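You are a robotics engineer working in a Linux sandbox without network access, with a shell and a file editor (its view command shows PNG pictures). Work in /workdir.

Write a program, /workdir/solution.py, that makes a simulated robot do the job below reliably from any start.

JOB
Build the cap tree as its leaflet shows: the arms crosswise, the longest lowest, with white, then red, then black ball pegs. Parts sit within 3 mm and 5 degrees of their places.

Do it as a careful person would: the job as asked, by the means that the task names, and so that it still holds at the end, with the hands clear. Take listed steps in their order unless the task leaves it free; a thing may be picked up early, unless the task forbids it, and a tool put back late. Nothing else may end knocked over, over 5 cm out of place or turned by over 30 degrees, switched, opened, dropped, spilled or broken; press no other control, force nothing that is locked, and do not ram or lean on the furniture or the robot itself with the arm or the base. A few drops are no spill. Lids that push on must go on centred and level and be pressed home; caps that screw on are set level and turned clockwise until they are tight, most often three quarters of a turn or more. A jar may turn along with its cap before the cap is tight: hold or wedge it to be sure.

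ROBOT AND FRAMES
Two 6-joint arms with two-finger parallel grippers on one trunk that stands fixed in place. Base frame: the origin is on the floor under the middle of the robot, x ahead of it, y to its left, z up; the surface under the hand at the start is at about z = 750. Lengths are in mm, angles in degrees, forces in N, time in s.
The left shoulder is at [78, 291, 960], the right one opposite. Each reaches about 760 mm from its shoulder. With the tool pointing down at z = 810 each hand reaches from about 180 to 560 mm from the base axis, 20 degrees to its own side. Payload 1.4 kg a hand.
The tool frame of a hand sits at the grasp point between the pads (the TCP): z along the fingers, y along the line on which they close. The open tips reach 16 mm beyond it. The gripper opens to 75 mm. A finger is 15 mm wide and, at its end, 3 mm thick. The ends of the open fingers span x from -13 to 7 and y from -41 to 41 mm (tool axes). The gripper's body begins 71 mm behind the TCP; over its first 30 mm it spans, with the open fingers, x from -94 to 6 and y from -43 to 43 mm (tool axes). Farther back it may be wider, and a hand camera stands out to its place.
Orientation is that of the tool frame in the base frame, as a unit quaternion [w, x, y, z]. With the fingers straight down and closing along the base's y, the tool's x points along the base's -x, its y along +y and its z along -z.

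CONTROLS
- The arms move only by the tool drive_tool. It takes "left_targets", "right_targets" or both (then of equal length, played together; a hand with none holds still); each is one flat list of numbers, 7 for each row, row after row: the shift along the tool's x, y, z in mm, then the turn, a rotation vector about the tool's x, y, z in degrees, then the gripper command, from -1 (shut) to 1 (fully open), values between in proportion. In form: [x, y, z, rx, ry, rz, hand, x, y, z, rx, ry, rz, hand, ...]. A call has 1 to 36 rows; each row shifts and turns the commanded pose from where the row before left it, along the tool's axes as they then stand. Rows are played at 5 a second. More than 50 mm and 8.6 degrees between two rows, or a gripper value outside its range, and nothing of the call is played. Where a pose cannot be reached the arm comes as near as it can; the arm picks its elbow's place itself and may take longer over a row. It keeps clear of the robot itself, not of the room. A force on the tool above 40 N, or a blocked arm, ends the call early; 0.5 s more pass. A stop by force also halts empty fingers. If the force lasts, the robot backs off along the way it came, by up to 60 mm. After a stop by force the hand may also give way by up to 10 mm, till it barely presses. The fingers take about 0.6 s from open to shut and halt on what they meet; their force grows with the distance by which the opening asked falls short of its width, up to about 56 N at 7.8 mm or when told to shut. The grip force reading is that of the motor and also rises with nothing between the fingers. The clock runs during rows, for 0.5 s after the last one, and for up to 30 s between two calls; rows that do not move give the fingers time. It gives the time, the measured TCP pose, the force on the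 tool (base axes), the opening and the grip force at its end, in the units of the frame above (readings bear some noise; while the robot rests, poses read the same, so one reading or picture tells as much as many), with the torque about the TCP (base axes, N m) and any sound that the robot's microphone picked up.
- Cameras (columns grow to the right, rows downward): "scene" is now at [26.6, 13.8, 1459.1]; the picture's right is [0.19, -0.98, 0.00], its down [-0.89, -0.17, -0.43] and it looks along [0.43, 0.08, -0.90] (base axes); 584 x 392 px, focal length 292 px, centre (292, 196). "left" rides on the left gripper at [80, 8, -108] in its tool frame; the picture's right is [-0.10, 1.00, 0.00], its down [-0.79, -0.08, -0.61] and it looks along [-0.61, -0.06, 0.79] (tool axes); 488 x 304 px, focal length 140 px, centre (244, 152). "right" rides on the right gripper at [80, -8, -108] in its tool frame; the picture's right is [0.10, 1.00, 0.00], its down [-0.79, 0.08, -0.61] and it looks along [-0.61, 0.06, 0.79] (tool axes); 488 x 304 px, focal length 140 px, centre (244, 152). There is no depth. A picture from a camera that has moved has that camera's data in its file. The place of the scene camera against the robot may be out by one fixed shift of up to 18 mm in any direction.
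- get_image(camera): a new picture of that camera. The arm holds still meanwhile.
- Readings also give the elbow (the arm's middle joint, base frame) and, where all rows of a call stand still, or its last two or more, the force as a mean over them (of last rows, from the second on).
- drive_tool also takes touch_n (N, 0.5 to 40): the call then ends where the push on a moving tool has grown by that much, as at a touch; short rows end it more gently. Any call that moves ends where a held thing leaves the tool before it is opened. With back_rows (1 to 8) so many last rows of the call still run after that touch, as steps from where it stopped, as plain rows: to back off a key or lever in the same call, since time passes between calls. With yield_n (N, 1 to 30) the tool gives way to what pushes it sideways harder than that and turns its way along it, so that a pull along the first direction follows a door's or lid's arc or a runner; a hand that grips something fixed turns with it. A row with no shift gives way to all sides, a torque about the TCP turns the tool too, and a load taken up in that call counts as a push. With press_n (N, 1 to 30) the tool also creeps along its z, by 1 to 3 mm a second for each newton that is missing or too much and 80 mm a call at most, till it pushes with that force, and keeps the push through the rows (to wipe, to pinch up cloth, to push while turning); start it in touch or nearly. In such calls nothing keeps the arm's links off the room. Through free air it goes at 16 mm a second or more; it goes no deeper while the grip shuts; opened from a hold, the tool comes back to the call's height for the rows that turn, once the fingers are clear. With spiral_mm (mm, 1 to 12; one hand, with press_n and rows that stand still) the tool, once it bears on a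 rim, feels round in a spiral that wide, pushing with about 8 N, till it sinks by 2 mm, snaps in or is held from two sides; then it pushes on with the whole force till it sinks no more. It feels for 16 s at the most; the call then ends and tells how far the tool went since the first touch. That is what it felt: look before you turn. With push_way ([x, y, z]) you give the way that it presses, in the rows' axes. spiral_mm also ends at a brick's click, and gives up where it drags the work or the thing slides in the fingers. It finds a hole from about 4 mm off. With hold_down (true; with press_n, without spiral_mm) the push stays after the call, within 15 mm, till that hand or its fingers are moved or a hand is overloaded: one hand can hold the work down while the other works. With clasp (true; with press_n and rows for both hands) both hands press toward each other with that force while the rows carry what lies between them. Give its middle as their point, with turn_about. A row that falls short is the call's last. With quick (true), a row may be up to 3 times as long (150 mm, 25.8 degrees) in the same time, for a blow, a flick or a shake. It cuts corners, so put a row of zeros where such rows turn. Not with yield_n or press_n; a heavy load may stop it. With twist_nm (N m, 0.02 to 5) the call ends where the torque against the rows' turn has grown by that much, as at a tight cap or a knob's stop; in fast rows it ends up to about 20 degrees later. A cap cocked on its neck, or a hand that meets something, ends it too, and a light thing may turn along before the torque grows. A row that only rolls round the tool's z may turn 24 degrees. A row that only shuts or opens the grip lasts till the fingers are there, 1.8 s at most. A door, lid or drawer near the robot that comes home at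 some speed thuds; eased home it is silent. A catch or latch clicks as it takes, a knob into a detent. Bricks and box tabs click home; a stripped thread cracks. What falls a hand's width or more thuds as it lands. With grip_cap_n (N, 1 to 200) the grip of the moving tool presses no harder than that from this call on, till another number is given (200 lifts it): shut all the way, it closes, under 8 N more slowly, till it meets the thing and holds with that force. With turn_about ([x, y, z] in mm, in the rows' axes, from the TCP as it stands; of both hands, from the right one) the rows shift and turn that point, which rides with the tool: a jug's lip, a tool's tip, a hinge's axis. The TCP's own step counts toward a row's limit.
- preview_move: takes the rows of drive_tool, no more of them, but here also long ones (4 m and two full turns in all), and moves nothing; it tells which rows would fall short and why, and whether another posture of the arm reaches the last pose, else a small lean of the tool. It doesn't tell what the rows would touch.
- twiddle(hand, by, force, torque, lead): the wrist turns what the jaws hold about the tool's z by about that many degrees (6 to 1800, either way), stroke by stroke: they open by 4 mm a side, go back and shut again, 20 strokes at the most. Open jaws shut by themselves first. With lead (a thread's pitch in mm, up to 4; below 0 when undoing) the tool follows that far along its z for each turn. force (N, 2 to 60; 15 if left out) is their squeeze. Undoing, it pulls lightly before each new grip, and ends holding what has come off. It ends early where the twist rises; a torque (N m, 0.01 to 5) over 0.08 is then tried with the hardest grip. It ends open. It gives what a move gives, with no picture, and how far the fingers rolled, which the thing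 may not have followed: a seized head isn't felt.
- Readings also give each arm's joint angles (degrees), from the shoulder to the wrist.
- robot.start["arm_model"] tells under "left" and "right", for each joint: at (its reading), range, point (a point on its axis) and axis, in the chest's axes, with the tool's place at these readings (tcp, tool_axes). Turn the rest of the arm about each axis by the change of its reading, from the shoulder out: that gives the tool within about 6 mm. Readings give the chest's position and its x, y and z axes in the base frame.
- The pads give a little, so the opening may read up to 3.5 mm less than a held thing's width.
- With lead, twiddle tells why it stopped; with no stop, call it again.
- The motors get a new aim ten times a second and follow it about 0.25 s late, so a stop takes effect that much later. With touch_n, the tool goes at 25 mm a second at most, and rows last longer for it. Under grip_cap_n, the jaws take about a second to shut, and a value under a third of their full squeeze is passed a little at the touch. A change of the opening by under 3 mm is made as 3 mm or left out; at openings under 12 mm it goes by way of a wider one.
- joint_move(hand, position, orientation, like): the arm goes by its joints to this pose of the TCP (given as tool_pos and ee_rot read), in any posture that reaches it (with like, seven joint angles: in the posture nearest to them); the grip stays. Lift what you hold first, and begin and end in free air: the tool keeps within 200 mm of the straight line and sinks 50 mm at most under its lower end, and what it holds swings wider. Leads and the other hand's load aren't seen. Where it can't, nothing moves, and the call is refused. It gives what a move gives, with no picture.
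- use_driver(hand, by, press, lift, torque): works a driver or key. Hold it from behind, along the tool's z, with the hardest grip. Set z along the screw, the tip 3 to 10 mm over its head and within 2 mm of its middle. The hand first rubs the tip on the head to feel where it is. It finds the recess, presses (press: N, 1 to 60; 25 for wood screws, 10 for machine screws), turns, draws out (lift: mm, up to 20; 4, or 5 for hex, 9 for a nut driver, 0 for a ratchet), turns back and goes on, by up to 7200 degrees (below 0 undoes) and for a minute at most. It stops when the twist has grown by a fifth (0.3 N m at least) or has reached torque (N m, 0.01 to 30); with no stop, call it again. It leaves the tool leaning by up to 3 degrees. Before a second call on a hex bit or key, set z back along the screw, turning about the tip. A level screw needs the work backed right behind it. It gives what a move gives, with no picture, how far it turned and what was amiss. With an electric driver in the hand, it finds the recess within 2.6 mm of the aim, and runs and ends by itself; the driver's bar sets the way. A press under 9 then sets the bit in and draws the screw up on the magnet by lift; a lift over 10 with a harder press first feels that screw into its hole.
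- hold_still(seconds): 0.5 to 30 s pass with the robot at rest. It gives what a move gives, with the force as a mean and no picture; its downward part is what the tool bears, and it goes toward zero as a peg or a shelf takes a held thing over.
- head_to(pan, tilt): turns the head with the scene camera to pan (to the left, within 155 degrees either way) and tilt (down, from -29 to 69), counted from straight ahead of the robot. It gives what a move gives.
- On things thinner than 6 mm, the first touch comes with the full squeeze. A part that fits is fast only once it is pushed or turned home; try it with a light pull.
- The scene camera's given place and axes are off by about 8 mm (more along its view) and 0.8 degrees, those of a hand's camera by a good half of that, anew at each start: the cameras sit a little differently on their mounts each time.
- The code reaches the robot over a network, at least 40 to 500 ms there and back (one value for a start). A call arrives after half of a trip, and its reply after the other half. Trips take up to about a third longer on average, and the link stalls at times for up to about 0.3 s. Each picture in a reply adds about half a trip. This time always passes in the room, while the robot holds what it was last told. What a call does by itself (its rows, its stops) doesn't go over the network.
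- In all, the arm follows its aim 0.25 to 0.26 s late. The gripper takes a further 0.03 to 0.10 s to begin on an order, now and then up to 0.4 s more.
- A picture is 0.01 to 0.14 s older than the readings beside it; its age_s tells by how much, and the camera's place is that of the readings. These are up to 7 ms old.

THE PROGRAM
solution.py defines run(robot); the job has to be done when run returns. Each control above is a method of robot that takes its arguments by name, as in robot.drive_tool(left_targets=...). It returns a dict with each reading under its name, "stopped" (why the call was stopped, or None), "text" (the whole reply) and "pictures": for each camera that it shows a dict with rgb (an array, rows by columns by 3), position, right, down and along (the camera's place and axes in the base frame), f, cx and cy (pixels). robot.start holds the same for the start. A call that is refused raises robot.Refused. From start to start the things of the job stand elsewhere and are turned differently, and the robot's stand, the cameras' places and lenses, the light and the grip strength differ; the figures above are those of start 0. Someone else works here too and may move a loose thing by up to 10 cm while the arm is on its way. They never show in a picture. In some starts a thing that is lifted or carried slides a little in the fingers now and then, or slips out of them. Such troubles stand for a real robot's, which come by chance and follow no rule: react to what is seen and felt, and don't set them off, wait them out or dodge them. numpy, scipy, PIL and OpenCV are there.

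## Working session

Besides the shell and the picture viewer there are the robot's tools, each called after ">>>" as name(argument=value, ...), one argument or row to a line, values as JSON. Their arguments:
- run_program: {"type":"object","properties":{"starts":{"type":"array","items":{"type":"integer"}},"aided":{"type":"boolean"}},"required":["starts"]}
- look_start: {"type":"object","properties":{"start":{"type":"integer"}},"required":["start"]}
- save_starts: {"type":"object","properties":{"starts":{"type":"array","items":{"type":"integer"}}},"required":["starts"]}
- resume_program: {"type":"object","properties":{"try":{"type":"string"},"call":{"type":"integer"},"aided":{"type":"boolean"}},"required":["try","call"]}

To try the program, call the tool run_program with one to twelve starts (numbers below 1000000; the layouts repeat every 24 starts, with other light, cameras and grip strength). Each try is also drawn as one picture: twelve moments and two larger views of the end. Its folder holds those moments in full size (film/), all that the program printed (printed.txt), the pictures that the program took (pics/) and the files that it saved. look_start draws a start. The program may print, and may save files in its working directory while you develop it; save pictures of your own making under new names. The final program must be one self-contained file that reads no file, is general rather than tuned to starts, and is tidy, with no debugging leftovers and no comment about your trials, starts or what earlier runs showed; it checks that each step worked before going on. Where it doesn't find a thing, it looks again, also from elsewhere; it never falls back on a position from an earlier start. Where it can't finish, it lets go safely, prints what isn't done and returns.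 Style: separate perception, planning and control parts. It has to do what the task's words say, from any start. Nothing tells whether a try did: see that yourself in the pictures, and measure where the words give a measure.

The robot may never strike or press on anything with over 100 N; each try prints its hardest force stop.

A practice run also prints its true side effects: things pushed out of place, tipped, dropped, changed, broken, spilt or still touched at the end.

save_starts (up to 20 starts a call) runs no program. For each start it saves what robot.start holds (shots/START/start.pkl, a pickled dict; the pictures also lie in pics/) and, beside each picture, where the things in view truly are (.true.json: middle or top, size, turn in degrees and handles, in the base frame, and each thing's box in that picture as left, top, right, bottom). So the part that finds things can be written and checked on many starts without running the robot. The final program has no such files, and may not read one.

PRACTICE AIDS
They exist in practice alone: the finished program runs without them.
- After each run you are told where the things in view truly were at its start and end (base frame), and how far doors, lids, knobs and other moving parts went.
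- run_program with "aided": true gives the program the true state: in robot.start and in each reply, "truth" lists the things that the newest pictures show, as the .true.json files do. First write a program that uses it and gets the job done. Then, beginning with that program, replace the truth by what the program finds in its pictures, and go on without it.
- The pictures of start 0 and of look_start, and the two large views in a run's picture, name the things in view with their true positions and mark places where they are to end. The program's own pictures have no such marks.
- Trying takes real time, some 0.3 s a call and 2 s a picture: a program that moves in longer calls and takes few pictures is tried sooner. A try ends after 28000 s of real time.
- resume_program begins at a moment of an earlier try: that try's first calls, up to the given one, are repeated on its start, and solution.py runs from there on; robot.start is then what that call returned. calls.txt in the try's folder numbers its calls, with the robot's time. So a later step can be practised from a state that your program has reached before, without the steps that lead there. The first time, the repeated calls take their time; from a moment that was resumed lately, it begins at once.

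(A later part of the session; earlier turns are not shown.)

```bash
cd /workdir; ls; wc -l src/*.py; cat src/a_geometry.py
```

```text
S.pkl
V.pkl
build.py
data.py
dbg.py
dim3.py
dim4.py
kin0.py
lg.py
lib0.py
log.txt
mont.py
o1.txt
o2.txt
old
pics
runs
shots
sol.py
solution.py
src
start0
t1.py
t2.py
t3.py
t4.py
t5.py
t6.py
t7.py
t8.py
t9.py
v
vis0.py
x1.py
x2.py
  284 src/a_geometry.py
  115 src/b_robot.py
  231 src/c_vision.py
  171 src/d_belief.py
  155 src/e_tracking.py
  235 src/f_search.py
  160 src/g_room.py
  236 src/h_plans.py
   85 src/j_arms.py
 1672 total
"""Build the cap tree with two arms.

Parts of the program: geometry and robot model, perception, planning, control, the job.
Lengths are in mm, angles in degrees; a pose is a 4 x 4 matrix in the base frame.
"""
from itertools import islice, permutations, product

import cv2
import numpy as np
from scipy.ndimage import distance_transform_edt, map_coordinates
from scipy.sparse.csgraph import dijkstra
from scipy.spatial.transform import Rotation

# =============================================================================
# Geometry
# =============================================================================

X, Y, Z = np.eye(3)
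norm = np.linalg.norm


def unit(v):
    return v / max(norm(v), 1e-9)


def pose(R=np.eye(3), p=(0, 0, 0)):
    T = np.eye(4)
    T[:3, :3], T[:3, 3] = R, p
    return T


def inv(T):
    return pose(T[:3, :3].T, -T[:3, :3].T @ T[:3, 3])


def apply(T, points):
    return np.asarray(points, float) @ T[:3, :3].T + T[:3, 3]


def poses(R, p):
    """Poses (..., 4, 4) from rotations (..., 3, 3) and places (..., 3)."""
    T = np.zeros(np.shape(R)[:-2] + (4, 4))
    T[..., :3, :3], T[..., :3, 3], T[..., 3, 3] = R, p, 1
    return T


def place_points(T, points):
    """Points (m, 3) carried to each of the poses (n, 4, 4)."""
    return points @ T[:, :3, :3].transpose(0, 2, 1) + T[:, None, :3, 3]


def shifted(T, d):
    return pose(T[:3, :3], T[:3, 3] + d)


def rot(vector):
    return cv2.Rodrigues(np.radians(np.asarray(vector, float)))[0]


def spin(axis, degrees):
    """Rotations about a coordinate axis, for an array of angles."""
    c, s = np.cos(np.radians(degrees)), np.sin(np.radians(degrees))
    i, j = (axis + 1) % 3, (axis + 2) % 3
    R = np.zeros(np.shape(degrees) + (3, 3))
    R[..., axis, axis], R[..., i, i], R[..., j, j], R[..., j, i], R[..., i, j] = 1, c, c, s, -s
    return R


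def rotvec(R):
    return Rotation.from_matrix(R).as_rotvec(degrees=True)


def angle(a, b):
    return np.degrees(np.arctan2(norm(np.cross(a, b)), np.dot(a, b)))


def turn_onto(a, b):
    """The smallest rotation that takes direction a to direction b."""
    return rot(unit(np.cross(a, b)) * angle(a, b))


def twist(d, pivot):
    """The motion that turns by d[3:] about the pivot and shifts by d[:3]."""
    R = rot(d[3:])
    return pose(R, pivot - R @ pivot + d[:3])


def gap_between(A, B, pivot):
    """The twist about the pivot that takes pose A to pose B."""
    D = B @ inv(A)
    return np.r_[apply(D, pivot) - pivot, rotvec(D[:3, :3])]


def carry_over(lever):
    """Matrix that restates a small twist at a point `lever` away from its pivot."""
    M = np.eye(6)
    M[:3, 3:] = np.radians(np.cross(np.eye(3), lever)).T
    return M


def spread(shift, turn, R=np.eye(3)):
    """Covariance of a twist with these deviations along and about the axes R."""
    A = np.kron(np.eye(2), R)
    return A @ np.diag(np.r_[np.ones(3) * shift, np.ones(3) * turn] ** 2) @ A.T


def box(length, width, z0, z1, x=0.0, y=0.0):
    return "box", np.array([x, y, (z0 + z1) / 2]), np.array([length, width, z1 - z0]) / 2


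def cylinder(radius, z0, z1, x=0.0, y=0.0):
    return "cylinder", np.array([x, y, (z0 + z1) / 2]), np.array([radius, radius, (z1 - z0) / 2])


def ball(radius, z):
    return "ball", np.array([0.0, 0.0, z]), np.full(3, float(radius))


def ring(count, z=0.0):
    """Points round the z axis, on the unit circle."""
    t = np.arange(count) * 2 * np.pi / count
    return np.c_[np.cos(t), np.sin(t), np.full(count, z)]


CORNERS = {"box": np.array(list(product((1.0, -1.0), repeat=3))), "cylinder": np.vstack([ring(16, 1), ring(16, -1)]),
           "ball": np.vstack([ring(12, np.tan(t)) * np.cos(t) for t in np.radians(np.arange(-90, 91, 30))])}


class Shape:
    """A rigid shape of boxes, upright cylinders and balls, with the rims of its holes."""

    def __init__(self, solids, rims=(), centre=None):
        self.solids, self.rims = list(solids), list(rims)
        low = np.min([c - h for _, c, h in solids], 0)
        high = np.max([c + h for _, c, h in solids], 0)
        self.centre = (low + high) / 2 if centre is None else np.array(centre, float)
        self.radius = norm(np.maximum(high - self.centre, self.centre - low))
        self.height = high[2]
        self.skin, self.normals = self._skin(max(7.0, self.radius / 14))
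        self.hulls = [c + h * CORNERS[kind] for kind, c, h in solids]

    def distance(self, points):
        """Signed distance of points (in the shape's frame) from the surface."""
        out = np.full(points.shape[:-1], np.inf)
        for kind, c, h in self.solids:
            p = points - c
            if kind == "ball":
                out = np.minimum(out, norm(p, axis=-1) - h[0])
                continue
            if kind == "box":
                q = np.abs(p) - h
            else:
                q = np.stack([np.hypot(p[..., 0], p[..., 1]) - h[0], np.abs(p[..., 2]) - h[2]], -1)
            out = np.minimum(out, norm(np.maximum(q, 0), axis=-1) + np.minimum(q.max(-1), 0))
        return out

    def blocks(self, points, eye, shrink=0.4):
        """Which of the straight lines from the points to the eye pass through the shape."""
        hit = np.zeros(len(points), bool)
        d = eye - points
        d = np.where(np.abs(d) < 1e-9, 1e-9, d)
        for kind, c, h in self.solids:
            o, h = points - c, h - shrink
            first, last = np.zeros(len(points)), np.ones(len(points))
            n = {"box": 0, "cylinder": 2, "ball": 3}[kind]
            if n < 3:
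                a, b = (-h[n:] - o[:, n:]) / d[:, n:], (h[n:] - o[:, n:]) / d[:, n:]
                first = np.maximum(first, np.minimum(a, b).max(1))
                last = np.minimum(last, np.maximum(a, b).min(1))
            if n:
                dd, od = (d[:, :n] ** 2).sum(1), (d[:, :n] * o[:, :n]).sum(1)
                root = np.sqrt(np.maximum(od ** 2 - dd * ((o[:, :n] ** 2).sum(1) - h[0] ** 2), 0))
                first, last = np.maximum(first, (-od - root) / dd), np.minimum(last, (root - od) / dd)
            hit |= first < last
        return hit

    def outline(self, eye, step):
        """Edges and contours as seen from the eye, as pieces of about `step` radians."""
        pieces = []

        def line(a, b):
            size, length = step * max(norm((a + b) / 2 - eye), 30), norm(b - a)
            margin = min(0.2, size / 6 / length)
            t = np.linspace(margin, 1 - margin, int(np.clip(round(length / size), 1, 40)) + 1)
            points = a + t[:, None] * (b - a)
            pieces.append((points[:-1], points[1:]))

        def circle(c, u, v, r):
            n = int(np.clip(round(2 * np.pi * r / (step * norm(c - eye))), 10, 60))
            t = np.arange(n)[:, None] * 2 * np.pi / n
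            middle, half = c + r * (np.cos(t) * u + np.sin(t) * v), (np.cos(t) * v - np.sin(t) * u) * r * np.pi / n
            pieces.append((middle - half, middle + half))

        for kind, c, h in self.solids + self.rims:
            sight = eye - c
            if kind == "box":
                for k in np.flatnonzero(h):
                    u, v, w = np.roll(np.eye(3), -k, 0)
                    for a, b in product({-h @ v, h @ v}, {-h @ w, h @ w}):
                        line(c + a * v + b * w - h[k] * u, c + a * v + b * w + h[k] * u)
            elif kind == "cylinder":
                for z in {-h[2], h[2]}:
                    circle(c + z * Z, X, Y, h[0])
                if h[2] > 0 and norm(sight[:2]) > h[0]:
                    for side in (1, -1):
                        t = np.arctan2(sight[1], sight[0]) + side * np.arccos(h[0] / norm(sight[:2]))
                        middle = c + h[0] * (np.cos(t) * X + np.sin(t) * Y)
                        line(middle - h[2] * Z, middle + h[2] * Z)
            else:
                w, sine = unit(sight), min(h[0] / norm(sight), 0.99)
                u = unit(np.cross(w, np.eye(3)[np.argmin(np.abs(w))]))
                circle(c + w * h[0] * sine, u, np.cross(w, u), h[0] * np.sqrt(1 - sine ** 2))
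        return np.vstack([p[0] for p in pieces]), np.vstack([p[1] for p in pieces])

    def _skin(self, step):
        """Points spread over the surface, with their normals."""
        points, normals = [], []
        for kind, c, h in self.solids:
            cells = [int(max(2, round(2 * x / step))) for x in h]
            for k, side in product(range(3), (1, -1)):
                axes = [[side] if i == k else (np.arange(n) + 0.5) * 2 / n - 1 for i, n in enumerate(cells)]
                p = np.array(list(product(*axes)), float)
                n = np.tile(side * np.eye(3)[k], (len(p), 1))
                if kind == "ball":
                    p = n = p / norm(p, axis=1)[:, None]
                elif kind == "cylinder":
                    p[:, :2] *= (np.abs(p[:, :2]).max(1) / np.maximum(norm(p[:, :2], axis=1), 1e-9))[:, None]
                    n = n if k == 2 else p * [1, 1, 0]
                points.append(c + p * h)
                normals.append(n)
        points, normals = np.vstack(points), np.vstack(normals)
        normals /= norm(normals, axis=1)[:, None]
        outside = self.distance(points + 0.5 * normals) > 0.2
        return points[outside], normals[outside]


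# The kit. Every shape has its origin under its middle and z along its axis.
TABLE_Z, BOARD_Z = 750.0, 758.0
TIMBER, ARM_THICK, TENON, TENON_LENGTH, SOCKET = 33.5, 14.0, 15.7, 32.0, 17.0
PIN_LENGTH, HOLE_RADIUS, HOLE_INSET = 13.0, 5.5, 16.0
ARM_LENGTH = {"long arm": 320.0, "medium arm": 260.0, "short arm": 200.0}
RACK_HOLES = [(x, y) for x in (-125.0, -53.0, 19.0) for y in (-165.0, -240.0)]


def arm_shape(length):
    holes = [cylinder(HOLE_RADIUS, ARM_THICK, ARM_THICK, s * (length / 2 - HOLE_INSET)) for s in (1, -1)]
    return Shape([box(length, TIMBER, 0, ARM_THICK)], holes + [box(SOCKET, SOCKET, ARM_THICK, ARM_THICK)])


SHAPES = {name: arm_shape(length) for name, length in ARM_LENGTH.items()}
SHAPES.update(
    board=Shape([box(350, 620, 0, 8), box(196, 125, 8, 23, -53, -202.5)],
                [cylinder(HOLE_RADIUS, 23, 23, x, y) for x, y in RACK_HOLES]),
    foot=Shape([cylinder(84, 0, 25.3), box(TIMBER, TIMBER, 25.7, 90), box(TENON, TENON, 90, 122)]),
    block=Shape([box(TIMBER, TIMBER, 0, 72), box(TENON, TENON, 72, 104)], [box(SOCKET, SOCKET, 0, 0)], (0, 0, 42)),
    peg=Shape([ball(18.7, 42), cylinder(10.5, PIN_LENGTH, 27), cylinder(4.2, 0, PIN_LENGTH)], centre=(0, 0, 42)),
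    top=Shape([ball(23.7, 52), box(TIMBER, TIMBER, 0, 32)], [box(SOCKET, SOCKET, 0, 0)], (0, 0, 40)))


class Body:
    """A thing at pose `T`. Its `parent` is None, the hand that holds it or the body that bears it."""

    def __init__(self, name, T):
        self.name, self.T, self.parent, self.local = name, T, None, T
        self.kind = name.split()[-1]
        self.shape = SHAPES["peg" if self.kind == "peg" else name]
        self.colour = {"board": "board", "arm": "walnut", "peg": name.split()[0]}.get(self.kind, "timber")

    @property
    def centre(self):
        return apply(self.T, self.shape.centre)

    @property
    def axis(self):
        return self.T[:3, 2]

    @property
    def solid(self):
        return self.shape, self.T

    def distance(self, points):
        return self.shape.distance(apply(inv(self.T), points))
```

```bash
cd /workdir; cat src/b_robot.py src/d_belief.py
```

```text
# =============================================================================
# Robot model
# =============================================================================

SIDE = {"left": 1, "right": -1}
SHOULDER = {hand: np.array([60.0, 300 * side, 960]) for hand, side in SIDE.items()}
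DOWN = np.diag([-1.0, 1.0, -1.0])
JOINT_LOW = np.array([-148.0, -88, 2, -88, 2, -118])
JOINT_HIGH = np.array([173.0, 118, 175, 88, 178, 118])
UPPER_ARM, FOREARM, WRIST_DROP, TOOL_OFFSET = 264.0, np.array([245.0, 0, 60]), 74.0, np.array([-44, 0, -166.3])
FULL_OPENING = 75.0
CAMERA_PLACE = np.array([80.0, 0, -108])
# A finger from its tip backward: z, thickness, and x of its slanting edge (tool frame).
FINGER = np.array([[16, 2.6, -8], [8, 4.1, -16], [0, 5.5, -23], [-10, 7.2, -29.6], [-20, 11.3, -36],
                   [-32, 16.4, -48], [-44, 21.4, -66], [-55, 25, -98], [-71, 25, -98]])
FINGER_BACK = 6.4
CHEST = Shape([box(350, 900, 850, 888, -25)])
TRUNK = Shape(CHEST.solids + [cylinder(42, 888, 1500, 10)]
              + [cylinder(62, 888, 1010, *SHOULDER[hand][:2]) for hand in SIDE])


def tool_axes(heading, tilt):
    """Tool orientation with the jaws level, leaning by `tilt` from straight down toward `heading`."""
    return rot(heading * Z) @ rot(-tilt * Y) @ DOWN


def forward(hand, q):
    """Tool poses, joint places and joint axes for joint angles (..., 6)."""
    s, q = SIDE[hand], np.asarray(q, float)
    p = np.broadcast_to(SHOULDER[hand], q.shape[:-1] + (3,))
    R = np.broadcast_to(np.eye(3), q.shape[:-1] + (3, 3))
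    places, axes = [], []
    links = [(2, -s, 0, 20 * X), (1, 1, 0, UPPER_ARM * Z), (1, 1, 90, FOREARM), (1, 1, 90, -WRIST_DROP * Z),
             (0, s, 90, 0 * Z), (2, s, 0, TOOL_OFFSET)]
    for k, (axis, sign, zero, link) in enumerate(links):
        places.append(p)
        axes.append(sign * R[..., axis])
        R = R @ spin(axis, sign * (q[..., k] - zero))
        p = p + R @ link
    return poses(R @ DOWN, p), np.stack(places, -2), np.stack(axes, -2)


def joint_margin(q):
    """Degrees left to the nearest joint limit or to the stretched elbow."""
    return np.minimum(np.minimum(q - JOINT_LOW, JOINT_HIGH - q).min(-1), (q[..., 2] - 24) / 2)


def inverse(hand, T):
    """Joint angles for tool poses (..., 4, 4); `joint_margin` is negative where there are none."""
    s, F = SIDE[hand], T[..., :3, :3] @ DOWN
    w = T[..., :3, 3] - F @ TOOL_OFFSET - SHOULDER[hand]
    heading = np.degrees(np.arctan2(w[..., 1], w[..., 0]))
    F = spin(2, -heading) @ F
    pitch = np.arctan2(F[..., 0, 2], F[..., 2, 2])
    lean, roll = np.arcsin(np.clip(-F[..., 1, 2], -1, 1)), np.arctan2(F[..., 1, 0], F[..., 1, 1])
    r = np.hypot(w[..., 0], w[..., 1]) - 20 + WRIST_DROP * np.sin(pitch)
    z = w[..., 2] + WRIST_DROP * np.cos(pitch)
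    fore = norm(FOREARM)
    bend = np.arccos(np.clip((r * r + z * z - UPPER_ARM ** 2 - fore ** 2) / (2 * UPPER_ARM * fore), -1, 1))
    shoulder = np.degrees(np.arctan2(r, z) - np.arctan2(fore * np.sin(bend), UPPER_ARM + fore * np.cos(bend)))
    elbow = np.degrees(bend + np.arctan2(FOREARM[2], FOREARM[0]))
    return np.stack([-s * heading, shoulder, elbow, np.degrees(pitch) + 180 - shoulder - elbow,
                     90 + s * np.degrees(lean), s * np.degrees(roll)], -1)


def finger_edges(opening):
    """Pieces of the fingers' contours as the hand's camera sees them (tool frame)."""
    z, thick = FINGER[:7, 0], FINGER[:7, 1]
    slant = [-10.3, -17.7, -23.4, -29.6, -35.9, -43.8, -52.8]
    starts, ends = [], []
    for s in (1, -1):
        outer = np.c_[np.full(7, FINGER_BACK), s * (opening / 2 + thick), z]
        inner = np.c_[slant, np.full(7, s * (opening / 2 + 1.2)), z]
        for line in (outer, inner):
            middle = (line[:-1] + line[1:]) / 2
            starts += [line[:-1], middle]
            ends += [middle, line[1:]]
        starts.append([[FINGER_BACK, s * opening / 2, z[0]]])
        ends.append(outer[:1])
    return np.vstack(starts), np.vstack(ends)


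def gripper_hulls(opening):
    """Convex point sets that cover the gripper (tool frame), for masking it in pictures."""
    hulls = [np.array(list(product((-98, 8), (-55, 55), (-58, -100))), float),
             np.array(list(product((-75, -12), (-32, 32), (-90, -165))), float)]
    for s, k in product((1, -1), range(len(FINGER) - 1)):
        hulls.append(np.array([(x, s * (opening / 2 + y), z) for z, thick, slant in FINGER[k:k + 2]
                               for x, y in ((FINGER_BACK, 0), (FINGER_BACK, thick), (slant, 1), (slant, thick))]))
    return hulls


def gripper_spheres(opening):
    """Spheres (x, y, z, radius) that stand for the gripper and its camera (tool frame)."""
    spheres = []
    for s, (z, thick, slant) in product((1, -1), FINGER[:-1]):
        r = thick / 2
        for x in np.linspace(FINGER_BACK - r, slant + r, int((FINGER_BACK - slant) / max(8, 2 * r)) + 2):
            spheres.append((x, s * (opening / 2 + r), min(z, FINGER[0, 0] - r), r))
    spheres += [(x, y, -77, 17) for x in (-80, -56, -32, -10) for y in (-36, -12, 12, 36)]
    spheres += [(-44, 0, z, 33) for z in (-105, -135, -165)]
    spheres += [(x, 0, -121, 12) for x in (5, 25, 45, 65)] + [(88, y, -118, 17) for y in (-8, 8)]
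    return np.array(spheres, float)


def link_spheres(places, axes):
    """Sphere centres and radii for the wrist and the links, from `forward`'s places and axes."""
    shoulder, elbow, wrist, knuckle = (places[..., k, :] for k in (1, 2, 3, 4))
    across = np.cross(axes[..., 3, :], wrist - knuckle) / WRIST_DROP
    centres = [wrist, knuckle + 55 * across + 0.1 * (wrist - knuckle), (wrist + knuckle) / 2 + 40 * across]
    centres += [elbow + t * (wrist - elbow) for t in (0, 0.25, 0.5, 0.75)]
    centres += [shoulder + t * (elbow - shoulder) for t in (0.33, 0.66)]
    return np.stack(centres, -2), np.array([45.0, 38, 40, 62, 58, 50, 45, 45, 50])


# =============================================================================
# Perception: what is believed about the robot and the things
# =============================================================================

ARM_ERRORS = {"base": spread(7, 1.2), "joints": np.diag([1.0, 2, 2, 2, 2, 2]) ** 2, "flange": spread(2, 0.5),
              "drift": spread(1.5, 0.25), "mount": spread(4, 0.6)}
ORIGIN = np.zeros(3)


def tool_reading(reply, hand):
    w, x, y, z = reply[f"{hand}_ee_rot"]
    return pose(Rotation.from_quat([x, y, z, w]).as_matrix(), reply[f"{hand}_tool_pos"])


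def to_base(T, centre, pivot):
    """Matrix that restates a twist about `centre` of frame T as one about the pivot in base axes."""
    return carry_over(pivot - apply(T, centre)) @ np.kron(np.eye(2), T[:3, :3])


class Belief:
    """A Kalman filter over the poses of the things and the errors of the arms and cameras.

    Each source of error has six terms. `sway` says how they move a frame: a hand, a camera
    ("camera", name) or a body.
    """

    def __init__(self, start):
        self.P, self.slots, self.error, self.bodies = np.zeros((0, 0)), {}, {}, []
        self.joints, self.opening, self.mount = {}, {}, {}
        for hand in SIDE:
            for name, covariance in ARM_ERRORS.items():
                self._open((hand, name), covariance)
            self.mount[hand] = inv(tool_reading(start, hand)) @ camera_pose(start["pictures"][hand])
        self._open(("scene", "mount"), spread(13, 1.0))
        self.mount["scene"] = camera_pose(start["pictures"]["scene"])
        self.read(start)

    def _open(self, key, covariance):
        n = len(self.P)
        self.slots[key], self.error[key] = slice(n, n + 6), np.zeros(6)
        self.P = np.pad(self.P, (0, 6))
        self.P[n:, n:] = covariance

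    def add(self, body, covariance, seen_by=None):
        """Take in a body; the covariance is about its centre, in base axes, as against `seen_by`."""
        self._open(body, np.zeros((6, 6)))
        self.bodies.append(body)
        if seen_by:
            self._restate(body, self.sway(seen_by, body.centre))
        self.loosen(body, covariance)

    def forget(self, body):
        self.bodies.remove(body)
        gone = self.slots.pop(body)
        self.P = np.delete(np.delete(self.P, gone, 0), gone, 1)
        self.slots = {key: slice(6 * k, 6 * k + 6) for k, key in enumerate(self.slots)}

    def loosen(self, body, covariance):
        """Allow for the body having moved by a twist about its centre (base axes)."""
        A = np.kron(np.eye(2), body.T[:3, :3].T)
        self.P[self.slots[body], self.slots[body]] += A @ covariance @ A.T

    def _restate(self, body, sway):
        F = np.eye(len(self.P))
        F[self.slots[body]] = np.kron(np.eye(2), body.T[:3, :3].T) @ sway
        self.P = F @ self.P @ F.T

    def attach(self, body, parent):
        """Let the body ride with another parent from now on."""
        self._restate(body, self.sway(body, body.centre) - self.sway(parent, body.centre))
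        body.parent, body.local = parent, inv(self.frame(parent)) @ body.T

    def of_kind(self, name):
        return [body for body in self.bodies if name in (body.name, body.kind)]

    def riders(self, parent):
        return [body for body in self.bodies if body.parent == parent]

    # ---- the arms

    def read(self, reply):
        for hand in SIDE:
            self.opening[hand] = reply[f"{hand}_finger_gap"]
            self.moved(hand, tool_reading(reply, hand))

    def moved(self, hand, reading):
        q, drift = inverse(hand, reading), self.slots[hand, "drift"]
        keep = np.exp(-norm(q - self.joints.get(hand, q)) / 30)
        self.P[drift] *= keep
        self.P[:, drift] *= keep
        self.P[drift, drift] += (1 - keep ** 2) * ARM_ERRORS["drift"]
        self.error[hand, "drift"] *= keep
        self.joints[hand] = q
        self._refresh()

    def _ends(self, hand):
        return (twist(self.error[hand, "base"], SHOULDER[hand]),
                twist(self.error[hand, "flange"] + self.error[hand, "drift"], ORIGIN))

    def arm(self, hand, q):
        """Like `forward`, but where the arm truly is at these joint readings."""
        base, flange = self._ends(hand)
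        T, places, axes = forward(hand, q + self.error[hand, "joints"])
        return base @ T @ flange, apply(base, places), axes @ base[:3, :3].T

    def joints_for(self, hand, T):
        """The joint readings at which the tool truly is at T."""
        base, flange = self._ends(hand)
        return inverse(hand, inv(base) @ T @ inv(flange)) - self.error[hand, "joints"]

    # ---- frames

    def frame(self, frame):
        if frame is None:
            return np.eye(4)
        if isinstance(frame, Body):
            return self.frame(frame.parent) @ frame.local
        if frame in SIDE:
            return self.arm(frame, self.joints[frame])[0]
        name = frame[1]
        return self.frame(name if name in SIDE else None) @ self.mount[name] @ twist(self.error[name, "mount"], ORIGIN)

    def sway(self, frame, pivot):
        """The frame's twist about the pivot for each error term."""
        H = np.zeros((6, len(self.P)))
        if isinstance(frame, Body):
            H = self.sway(frame.parent, pivot)
            H[:, self.slots[frame]] = to_base(frame.T, frame.shape.centre, pivot)
        elif frame in SIDE:
            T, places, axes = self.arm(frame, self.joints[frame])
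            H[:, self.slots[frame, "base"]] = carry_over(pivot - SHOULDER[frame])
            H[:, self.slots[frame, "joints"]] = np.c_[np.radians(np.cross(axes, pivot - places)), axes].T
            H[:, self.slots[frame, "flange"]] = H[:, self.slots[frame, "drift"]] = to_base(T, ORIGIN, pivot)
        elif frame is not None:
            name = frame[1]
            H = self.sway(name if name in SIDE else None, pivot)
            H[:, self.slots[name, "mount"]] = to_base(self.frame(frame), ORIGIN, pivot)
        return H

    def between(self, frame, other, pivot):
        """Sway and covariance of one frame against another."""
        H = self.sway(frame, pivot) - self.sway(other, pivot)
        return H, H @ self.P @ H.T

    def _refresh(self):
        for body in self.bodies:
            body.T = self.frame(body)

    # ---- learning

    def learn(self, H, information, pull, floor):
        """Take in a measured twist H x, given in information form, with a floor under its noise."""
        soften = np.linalg.inv(np.eye(len(H)) + information @ floor)
        information, pull = soften @ information, soften @ pull
        gain = self.P @ H.T @ np.linalg.inv(np.eye(len(H)) + information @ H @ self.P @ H.T)
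        change = gain @ pull
        self.P = self.P - gain @ information @ H @ self.P
        self.P = (self.P + self.P.T) / 2
        for key, slot in self.slots.items():
            if isinstance(key, Body):
                key.local = key.local @ twist(change[slot], key.shape.centre)
            else:
                self.error[key] += change[slot]
        self._refresh()

    def settle(self, H, values, deviations):
        """Take in that H x has these values, each within its deviation."""
        weights = np.diag(np.asarray(deviations, float) ** -2)
        self.learn(H, weights, weights @ values, 0 * weights)
```

```bash
cd /workdir; cat src/c_vision.py src/e_tracking.py
```

```text
# =============================================================================
# Perception: fitting shapes to the edges in a picture
# =============================================================================

CLUTTER = 0.15
GAMMA = 2.2
# Colours against the board's, in logarithms of brightness, red over green and blue over green:
# how common they are, their mean, and the Cholesky factor of their scatter.
PALETTE = {
    "board": (1.0, (0, 0, 0), (0.19, 0, 0.017, 0.005, -0.016, 0.022)),
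    "table": (1.0, (-0.03, -0.09, 0.31), (0.23, 0, 0.021, 0.008, -0.018, 0.022)),
    "timber": (0.5, (-0.28, 0.12, -0.11), (0.24, -0.022, 0.029, 0.048, -0.04, 0.033)),
    "walnut": (0.3, (-0.63, 0.14, 0.02), (0.18, -0.008, 0.04, 0.007, -0.017, 0.041)),
    "white": (0.3, (0.1, -0.11, 0.19), (0.22, -0.016, 0.02, 0.033, -0.025, 0.021)),
    "red": (0.6, (-0.8, 0.9, 0.15), (0.3, -0.13, 0.22, 0.04, 0, 0.09)),
    "black": (0.3, (-1.11, -0.09, 0.3), (0.3, -0.016, 0.041, 0.014, -0.044, 0.056))}


def camera_pose(picture):
    u, _, v = np.linalg.svd(np.array([picture["right"], picture["down"], picture["along"]], float).T)
    return pose(u @ v, picture["position"])


class View:
    """A picture, the pose of its camera, and which of its pixels the robot leaves free."""

    def __init__(self, camera, picture):
        self.camera, self.T = camera, camera_pose(picture)
        self.f, self.middle = picture["f"], np.array([picture["cx"], picture["cy"]]) - 0.5
        rgb = np.asarray(picture["rgb"], np.float32)[..., :3]
        level = max(float(np.percentile(rgb, 75)), 10)
        self.light = cv2.GaussianBlur((rgb / level) ** GAMMA, (0, 0), 0.6)
        self.rgb = 130 * self.light ** (1 / GAMMA)  #DBG
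        r, g, b = np.moveaxis(np.log(level * self.light ** (1 / GAMMA) + 2.5), 2, 0)
        self.tones = np.dstack([(r + g + b) / 3, r - g, b - g])
        self.free = np.ones(rgb.shape[:2], np.uint8)
        self.shares, self.fits, self.anchor = {}, {}, None

    def sort_colours(self, board_tone):
        """For each colour of the palette, a map of how likely each pixel shows it."""
        for name, (common, mean, factor) in PALETTE.items():
            L = np.zeros((3, 3))
            L[np.tril_indices(3)] = factor
            z = (self.tones - np.float32(board_tone + mean)) @ np.float32(np.linalg.inv(L).T)
            self.shares[name] = np.float32(common / np.linalg.det(L)) / (1 + (z * z).sum(2) / 5) ** 4
        total = sum(self.shares.values()) + 1
        self.shares = {name: share / total for name, share in self.shares.items()}

    @property
    def eye(self):
        return self.T[:3, 3]

    def project(self, points):
        q = (points - self.eye) @ self.T[:3, :3]
        return q[..., :2] / np.maximum(q[..., 2:], 1e-3) * self.f + self.middle, q[..., 2]

    def ray(self, uv):
        d = (np.asarray(uv, float) - self.middle) / self.f
        return np.concatenate([d, np.ones(d.shape[:-1] + (1,))], -1) @ self.T[:3, :3].T

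    def at_height(self, uv, z):
        d = self.ray(uv)
        return self.eye + d * ((z - self.eye[2]) / np.minimum(d[..., 2:], -1e-3))

    def sample(self, uv, image):
        """Values of a map of the picture's size at pixel places (..., 2); zero outside it."""
        count = uv.size // 2
        flat = np.zeros((count // 512 + 1, 512, 2), np.float32)
        flat.reshape(-1, 2)[:count] = np.clip(uv.reshape(-1, 2), -9, 9999)
        values = cv2.remap(image, flat, None, cv2.INTER_LINEAR)
        return values.reshape((-1,) + image.shape[2:])[:count].reshape(uv.shape[:-1] + image.shape[2:])

    def paint(self, image, points, value, rim=3):
        """Fill the convex hull of the points."""
        uv, depth = self.project(points)
        if (depth > 10).sum() > 2:
            hull = cv2.convexHull(np.clip(uv[depth > 10], -3000, 3000).round().astype(np.int32))
            cv2.fillConvexPoly(image, hull, value)
            cv2.polylines(image, [hull], True, value, rim)

    def depth_map(self, bodies, rim=1):
        """Roughly how far each pixel is from the nearest of the bodies; zero where it shows none."""
        depths = np.zeros(self.free.shape, np.float32)
        hulls = [apply(body.T, hull) for body in bodies for hull in body.shape.hulls]
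        for depth, k in sorted((-self.project(hull.mean(0))[1], k) for k, hull in enumerate(hulls)):
            self.paint(depths, hulls[k], max(-float(depth), 1), rim)
        return depths

    def mask_shape(self, shape, margin):
        rows, columns = self.free.shape
        uv = np.stack(np.meshgrid(np.arange(columns // 4) * 4 + 1.5, np.arange(rows // 4) * 4 + 1.5), -1)
        hidden = shape.blocks(self.eye + 2000 * self.ray(uv).reshape(-1, 3), self.eye, -margin)
        self.free[cv2.resize(np.uint8(hidden).reshape(uv.shape[:2]), (columns, rows)) > 0] = 0

    def mask_spheres(self, centres, radii):
        uv, depth = self.project(centres)
        for p, d, r in zip(uv, depth, radii):
            if d > r and np.abs(p).max() < 3000:
                stretch = np.hypot(1, norm(p - self.middle) / self.f)
                cv2.circle(self.free, (int(p[0]), int(p[1])), int(self.f * r / d * stretch + 2), 0, -1)

    def sees(self, points, blockers=()):
        """Which points lie in the free part of the picture with none of the (shape, pose) before them."""
        uv, depth = self.project(points)
        ok = (depth > 15) & (uv > 3).all(1) & (uv < np.array(self.free.shape[::-1]) - 4).all(1)
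        ok[ok] = self.free[uv[ok, 1].round().astype(int), uv[ok, 0].round().astype(int)] > 0
        for shape, T in blockers:
            d, c = points[ok] - self.eye, apply(T, shape.centre) - self.eye
            t = np.clip(d @ c / np.maximum((d * d).sum(1), 1e-9), 0, 1)
            near = np.flatnonzero(ok)[norm(d * t[:, None] - c, axis=1) < shape.radius]
            if len(near):
                back = inv(T)
                ok[near] = ~shape.blocks(apply(back, points[near]), apply(back, self.eye))
        return ok

    def outline(self, things, blockers=()):
        """The visible pieces of the outlines of (shape, pose) things."""
        ends = [[apply(T, p) for p in shape.outline(apply(inv(T), self.eye), 6 / self.f)] for shape, T in things]
        a, b = np.vstack([e[0] for e in ends]), np.vstack([e[1] for e in ends])
        ok = self.sees((a + b) / 2, list(things) + list(blockers))
        return a[ok], b[ok]


class Edges:
    """Pieces of a model's outline laid over a picture, and the picture's edges beside each."""

    def __init__(self, view, starts, ends):
        along = view.project(ends)[0] - view.project(starts)[0]
        length = norm(along, axis=1)
        ok = (length > 1) & (length < 40)
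        self.view, self.points, self.along = view, ((starts + ends) / 2)[ok], along[ok]
        self.uv = view.project(self.points)[0]
        self.normal = (along[:, ::-1] * [-1, 1] / np.maximum(length, 1e-9)[:, None])[ok]
        self.weight = np.minimum(length[ok] / 6, 1)

    def jacobian(self, pivot):
        """Pixels that each piece moves along its normal for a twist about the pivot."""
        R = self.view.T[:3, :3]
        q = (self.points - self.view.eye) @ R
        g = np.c_[self.normal, -(self.normal * q[:, :2]).sum(1) / q[:, 2]] * self.view.f / q[:, 2:] @ R.T
        return np.c_[g, np.radians(np.cross(self.points - pivot, g))]

    def contrast(self, reach):
        """Offsets along the normals, and there the slope of the colour and its weight by brightness."""
        offsets = np.arange(-reach - 1.5, reach + 1.6, 0.5)
        grid = (self.uv[:, None, None] + np.linspace(-0.4, 0.4, 5)[:, None, None] * self.along[:, None, None]
                + offsets[:, None] * self.normal[:, None, None])
        inside = np.clip(grid, 0, np.array(self.view.free.shape[::-1]) - 1)
        light = self.view.sample(inside, self.view.light).mean(1)
        colour = 130 * light ** (1 / GAMMA)

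        def slope(values):
            step = values[:, 4:] - values[:, :-4]
            grey = step.mean(2, keepdims=True)
            return np.sqrt(grey[..., 0] ** 2 + 3 * ((step - grey) ** 2).mean(2))

        return offsets[2:-2], slope(light), slope(colour) * 2 / np.sqrt(colour[:, 2:-2].mean(2) + 20)

    def peaks(self, reach, keep):
        """Offsets and strengths (0 to 1) of the strongest edges beside each piece."""
        offsets, slope, contrast = self.contrast(reach)
        left, middle, right = slope[:, :-2], slope[:, 1:-1], slope[:, 2:]
        strength = np.where((middle > left) & (middle >= right), contrast[:, 1:-1], 0)
        place = offsets[1:-1] + (strength > 0) * 0.25 * (left - right) / np.minimum(left - 2 * middle + right, -1e-9)
        best = np.argsort(-strength, 1)[:, :keep]
        strength = np.take_along_axis(strength, best, 1) ** 2
        return np.take_along_axis(place, best, 1), strength / (strength + 1)


class Fit:
    """The motion that lays an outline onto the edges in some views, within a prior covariance.

    `outline(view, motion)` gives the visible pieces after that motion. The result is `motion` and
    its `twist` about the pivot, the views' `information` on it, and `quality`, the matched share.
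    """

    def __init__(self, views, outline, pivot, prior, rounds=3):
        L, z = np.linalg.cholesky(prior + 1e-6 * np.eye(6)), np.zeros(6)
        self.quality = self.size = self.score = self.surprise = 0.0
        self.twist, self.motion = np.zeros(6), np.eye(4)
        self.information, self.pull = np.zeros((6, 6)), np.zeros(6)
        for turn in range(rounds):
            edges = [Edges(view, *outline(view, twist(L @ z, pivot))) for view in views]
            weight = np.concatenate([e.weight for e in edges])
            if weight.sum() < 3:
                return
            J = np.vstack([e.jacobian(pivot + (L @ z)[:3]) for e in edges]) @ L
            z, curvature, match = self._solve(edges, weight, J, z, wide=turn == 0)
        back = np.linalg.inv(L)
        self.twist, self.motion = L @ z, twist(L @ z, pivot)
        self.information, self.pull = back.T @ curvature @ back, back.T @ (curvature @ z + z)
        self.size, self.surprise = weight.sum(), norm(z)
        self.quality = match @ weight / self.size
        self.score = np.log((CLUTTER + match) / (CLUTTER + 0.3)) @ weight - z @ z / 2

    @staticmethod
    def _solve(edges, w, J, z, wide):
        scatter = np.percentile(norm(J, axis=1), 70) if wide else 0
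        peaks = [e.peaks(np.ceil(np.clip(3 * scatter, 4, 45)), 8 if scatter > 2 else 3) for e in edges]
        place, strength = (np.vstack(part) for part in zip(*peaks))
        place = place + (J @ z)[:, None]

        def likeness(guesses, blur):
            return strength * np.exp(-0.5 * (((guesses @ J.T)[..., None] - place) / blur) ** 2)

        def merit(guesses, blur):
            return np.log(CLUTTER + likeness(guesses, blur).max(2)) @ w - 0.5 * (guesses ** 2).sum(1)

        guesses, blurs = z[None], [1.1, 0.9, 0.7, 0.6, 0.5, 0.5]
        if scatter > 0.8:
            blur = np.clip(scatter / 3, 1, 3)
            guesses = np.random.default_rng(0).normal(size=(int(np.clip(40 * scatter ** 2, 60, 1500)), 6))
            guesses[0] = z
            merits = np.concatenate([merit(part, blur) for part in np.array_split(guesses, 10)])
            guesses, blurs = guesses[np.argsort(-merits)[:20]], np.geomspace(blur, 0.6, 8)
        for blur in blurs:
            share = likeness(guesses, blur)
            share *= (w / blur ** 2)[:, None] / (CLUTTER + share.sum(2, keepdims=True))
            curvature = (J.T * share.sum(2)[:, None]) @ J
            guesses = np.linalg.solve(curvature + np.eye(6), ((share * place).sum(2) @ J)[..., None])[..., 0]
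        k = np.argmax(merit(guesses, 0.7))
        return guesses[k], curvature[k], likeness(guesses[k:k + 1], 0.7)[0].max(1)


def fit_things(views, things, pivot, prior, blockers=(), rounds=3):
    """Fit (shape, pose) things that move as one."""
    def outline(view, motion):
        return view.outline([(shape, motion @ T) for shape, T in things], blockers)

    return Fit(views, outline, pivot, prior, rounds)


# =============================================================================
# Perception: following the known things from picture to picture
# =============================================================================

BOARD_POINTS = np.array(list(product(range(-165, 170, 15), range(-300, 305, 15), [8.5])), float)


def sight_noise(view, body):
    """What a fit can't be trusted on: a fraction of a pixel, and the range told from a small outline."""
    sight = body.centre - view.eye
    distance, radius = norm(sight), body.shape.radius
    pixel = distance / view.f
    range_noise = 0.25 * pixel * max(1.0, distance / radius)
    noise = spread(0.15 * pixel, np.degrees(0.25 * pixel / radius))
    noise[:3, :3] += np.outer(sight, sight) * (range_noise / distance) ** 2
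    return noise


def colour_match(view, body, blockers):
    """The share of the body's visible surface that has its colour, and the size of that in pixels."""
    shape = body.shape
    points, normals = apply(body.T, shape.skin + 0.5 * shape.normals), shape.normals @ body.T[:3, :3].T
    sight = view.eye - points
    facing = (normals * sight).sum(1) / norm(sight, axis=1)
    points = points[(facing > 0.4) & view.sees(points, list(blockers) + [body.solid])]
    if not len(points):
        return 0.0, 0.0
    uv, depth = view.project(points)
    return view.sample(uv, view.shares[body.colour]).mean(), ((6 * view.f / depth) ** 2).sum()


class Tracker:
    """Brings pictures into the belief."""

    def __init__(self, belief):
        self.belief, self.board_tone = belief, {}
        self.finger_fits = dict.fromkeys(SIDE, 0)

    @property
    def board(self):
        return self.belief.of_kind("board")[0]

    def frame(self, camera, picture):
        """The view of a new picture, with the robot masked out."""
        belief, view = self.belief, View(camera, picture)
        if camera in SIDE:
            belief.moved(camera, view.T @ inv(belief.mount[camera]))
            self._fit_fingers(view)
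        else:
            belief.mount[camera] = view.T
        self._mask_robot(view)
        return view

    def absorb(self, view):
        """Learn from a view. Its `fits` then tell how each body in sight matched."""
        self._register(view)
        self._sort_colours(view)
        order = sorted(self.belief.bodies, key=lambda b: -b.shape.radius)
        view.fits = {body: self.measure(view, body) for body in order if body.parent not in SIDE}
        view.anchor = inv(self.board.T) @ view.T
        return view

    def renew(self, views):
        """Bring earlier views in line with where the board is now believed to be."""
        for view in views:
            view.T = self.board.T @ view.anchor
        return views

    def rest_on_ground(self, body):
        """Take in that a body which stands about upright on the table or the board does so exactly."""
        foot, belief = body.T[:3, 3], self.belief
        if body.kind == "board":
            ground, level = None, TABLE_Z
        else:
            ground = self.board
            outside = ground.distance(np.c_[np.vstack([foot, apply(body.T, body.shape.hulls[0])])[:, :2], np.full(len(body.shape.hulls[0]) + 1, TABLE_Z + 4)])
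            level = ground.T[2, 3] + (8 if outside[0] < 0 else 0)
            if body.kind == "peg" and min(norm((apply(ground.T, [*hole, 0]) - foot)[:2]) for hole in RACK_HOLES) < 9:
                level += 2
            if (outside[0] > -3 and outside.min() < 0) or abs(foot[2] - level) > 6 or angle(body.axis, Z) > 13:
                return
        H = belief.between(body, ground, foot)[0][2:5]
        belief.settle(H, np.r_[level - foot[2], rotvec(turn_onto(body.axis, Z))[:2]], (0.3, 0.2, 0.2) if ground else (0.3, 0.03, 0.03))

    def _aim(self, view):
        view.T = self.belief.frame(("camera", view.camera))

    def _mask_robot(self, view):
        self._aim(view)
        view.mask_shape(CHEST, 10)
        for hand in SIDE:
            T, places, axes = self.belief.arm(hand, self.belief.joints[hand])
            opening = self.belief.opening[hand]
            if hand == view.camera:
                for hull in gripper_hulls(opening):
                    view.paint(view.free, apply(T, hull), 0)
            else:
                spheres = gripper_spheres(opening)
                view.mask_spheres(apply(T, spheres[:, :3]), spheres[:, 3] + 6)
                view.mask_spheres(*link_spheres(places, axes))

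    def _fit_fingers(self, view):
        """Find how the camera sits on its gripper, from the first pictures of the empty fingers."""
        belief, hand = self.belief, view.camera
        if self.finger_fits[hand] >= 5 or belief.riders(hand) or belief.opening[hand] < 30:
            return
        self._aim(view)
        T = belief.frame(hand)
        H, S = belief.between(hand, ("camera", hand), T[:3, 3])
        ends = finger_edges(belief.opening[hand])
        fit = Fit([view], lambda _, motion: [apply(motion @ T, p) for p in ends], T[:3, 3], S + spread(1, 0.2))
        if fit.quality > 0.6:
            self.finger_fits[hand] += 1
            belief.learn(H, fit.information, fit.pull, spread((1, 1, 2.5), 1, T[:3, :3]))

    def _register(self, view):
        """Place the camera against all the things at rest, taken as one."""
        belief = self.belief
        self._aim(view)
        H, S = belief.between(self.board, ("camera", view.camera), view.eye)
        resting = [body.solid for body in belief.bodies if body.parent not in SIDE]
        carried = [body.solid for body in belief.bodies if body.parent in SIDE]
        fit = view.registration = fit_things([view], resting, view.eye, 1.5 * S + spread(1, 0.2), carried)
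        if fit.size > 20 and fit.quality > 0.3:
            belief.learn(H, fit.information, fit.pull, spread(2, 0.4))
        self._aim(view)

    def _sort_colours(self, view):
        points = apply(self.board.T, BOARD_POINTS)
        points = points[view.sees(points, [body.solid for body in self.belief.bodies])]
        if len(points) > 120 or (len(points) and view.camera not in self.board_tone):
            self.board_tone[view.camera] = np.median(view.sample(view.project(points)[0], view.tones), 0)
        view.sort_colours(self.board_tone.get(view.camera, self.board_tone["scene"]))

    def match(self, view, body, slack=0.0):
        """Fit one body where it is expected, give or take `slack`."""
        belief = self.belief
        self._aim(view)
        H, S = belief.between(body, ("camera", view.camera), body.centre)
        others = [other.solid for other in belief.bodies if other is not body]
        fit = fit_things([view], [body.solid], body.centre, 2 * S + spread(0.7, 0.3) + slack, others)
        fit.sway = H
        fit.colour, fit.pixels = colour_match(view, Body(body.name, fit.motion @ body.T), others)
        fit.found = fit.size > 5 and fit.quality > 0.4 and (fit.colour > 0.2 or body.kind == "board")
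        return fit

    def measure(self, view, body, slack=0.0):
        """Fit one body and learn from a good match."""
        fit = self.match(view, body, slack)
        if fit.found:
            self.belief.learn(fit.sway, fit.information, fit.pull, sight_noise(view, body))
            self._aim(view)
        return fit
```

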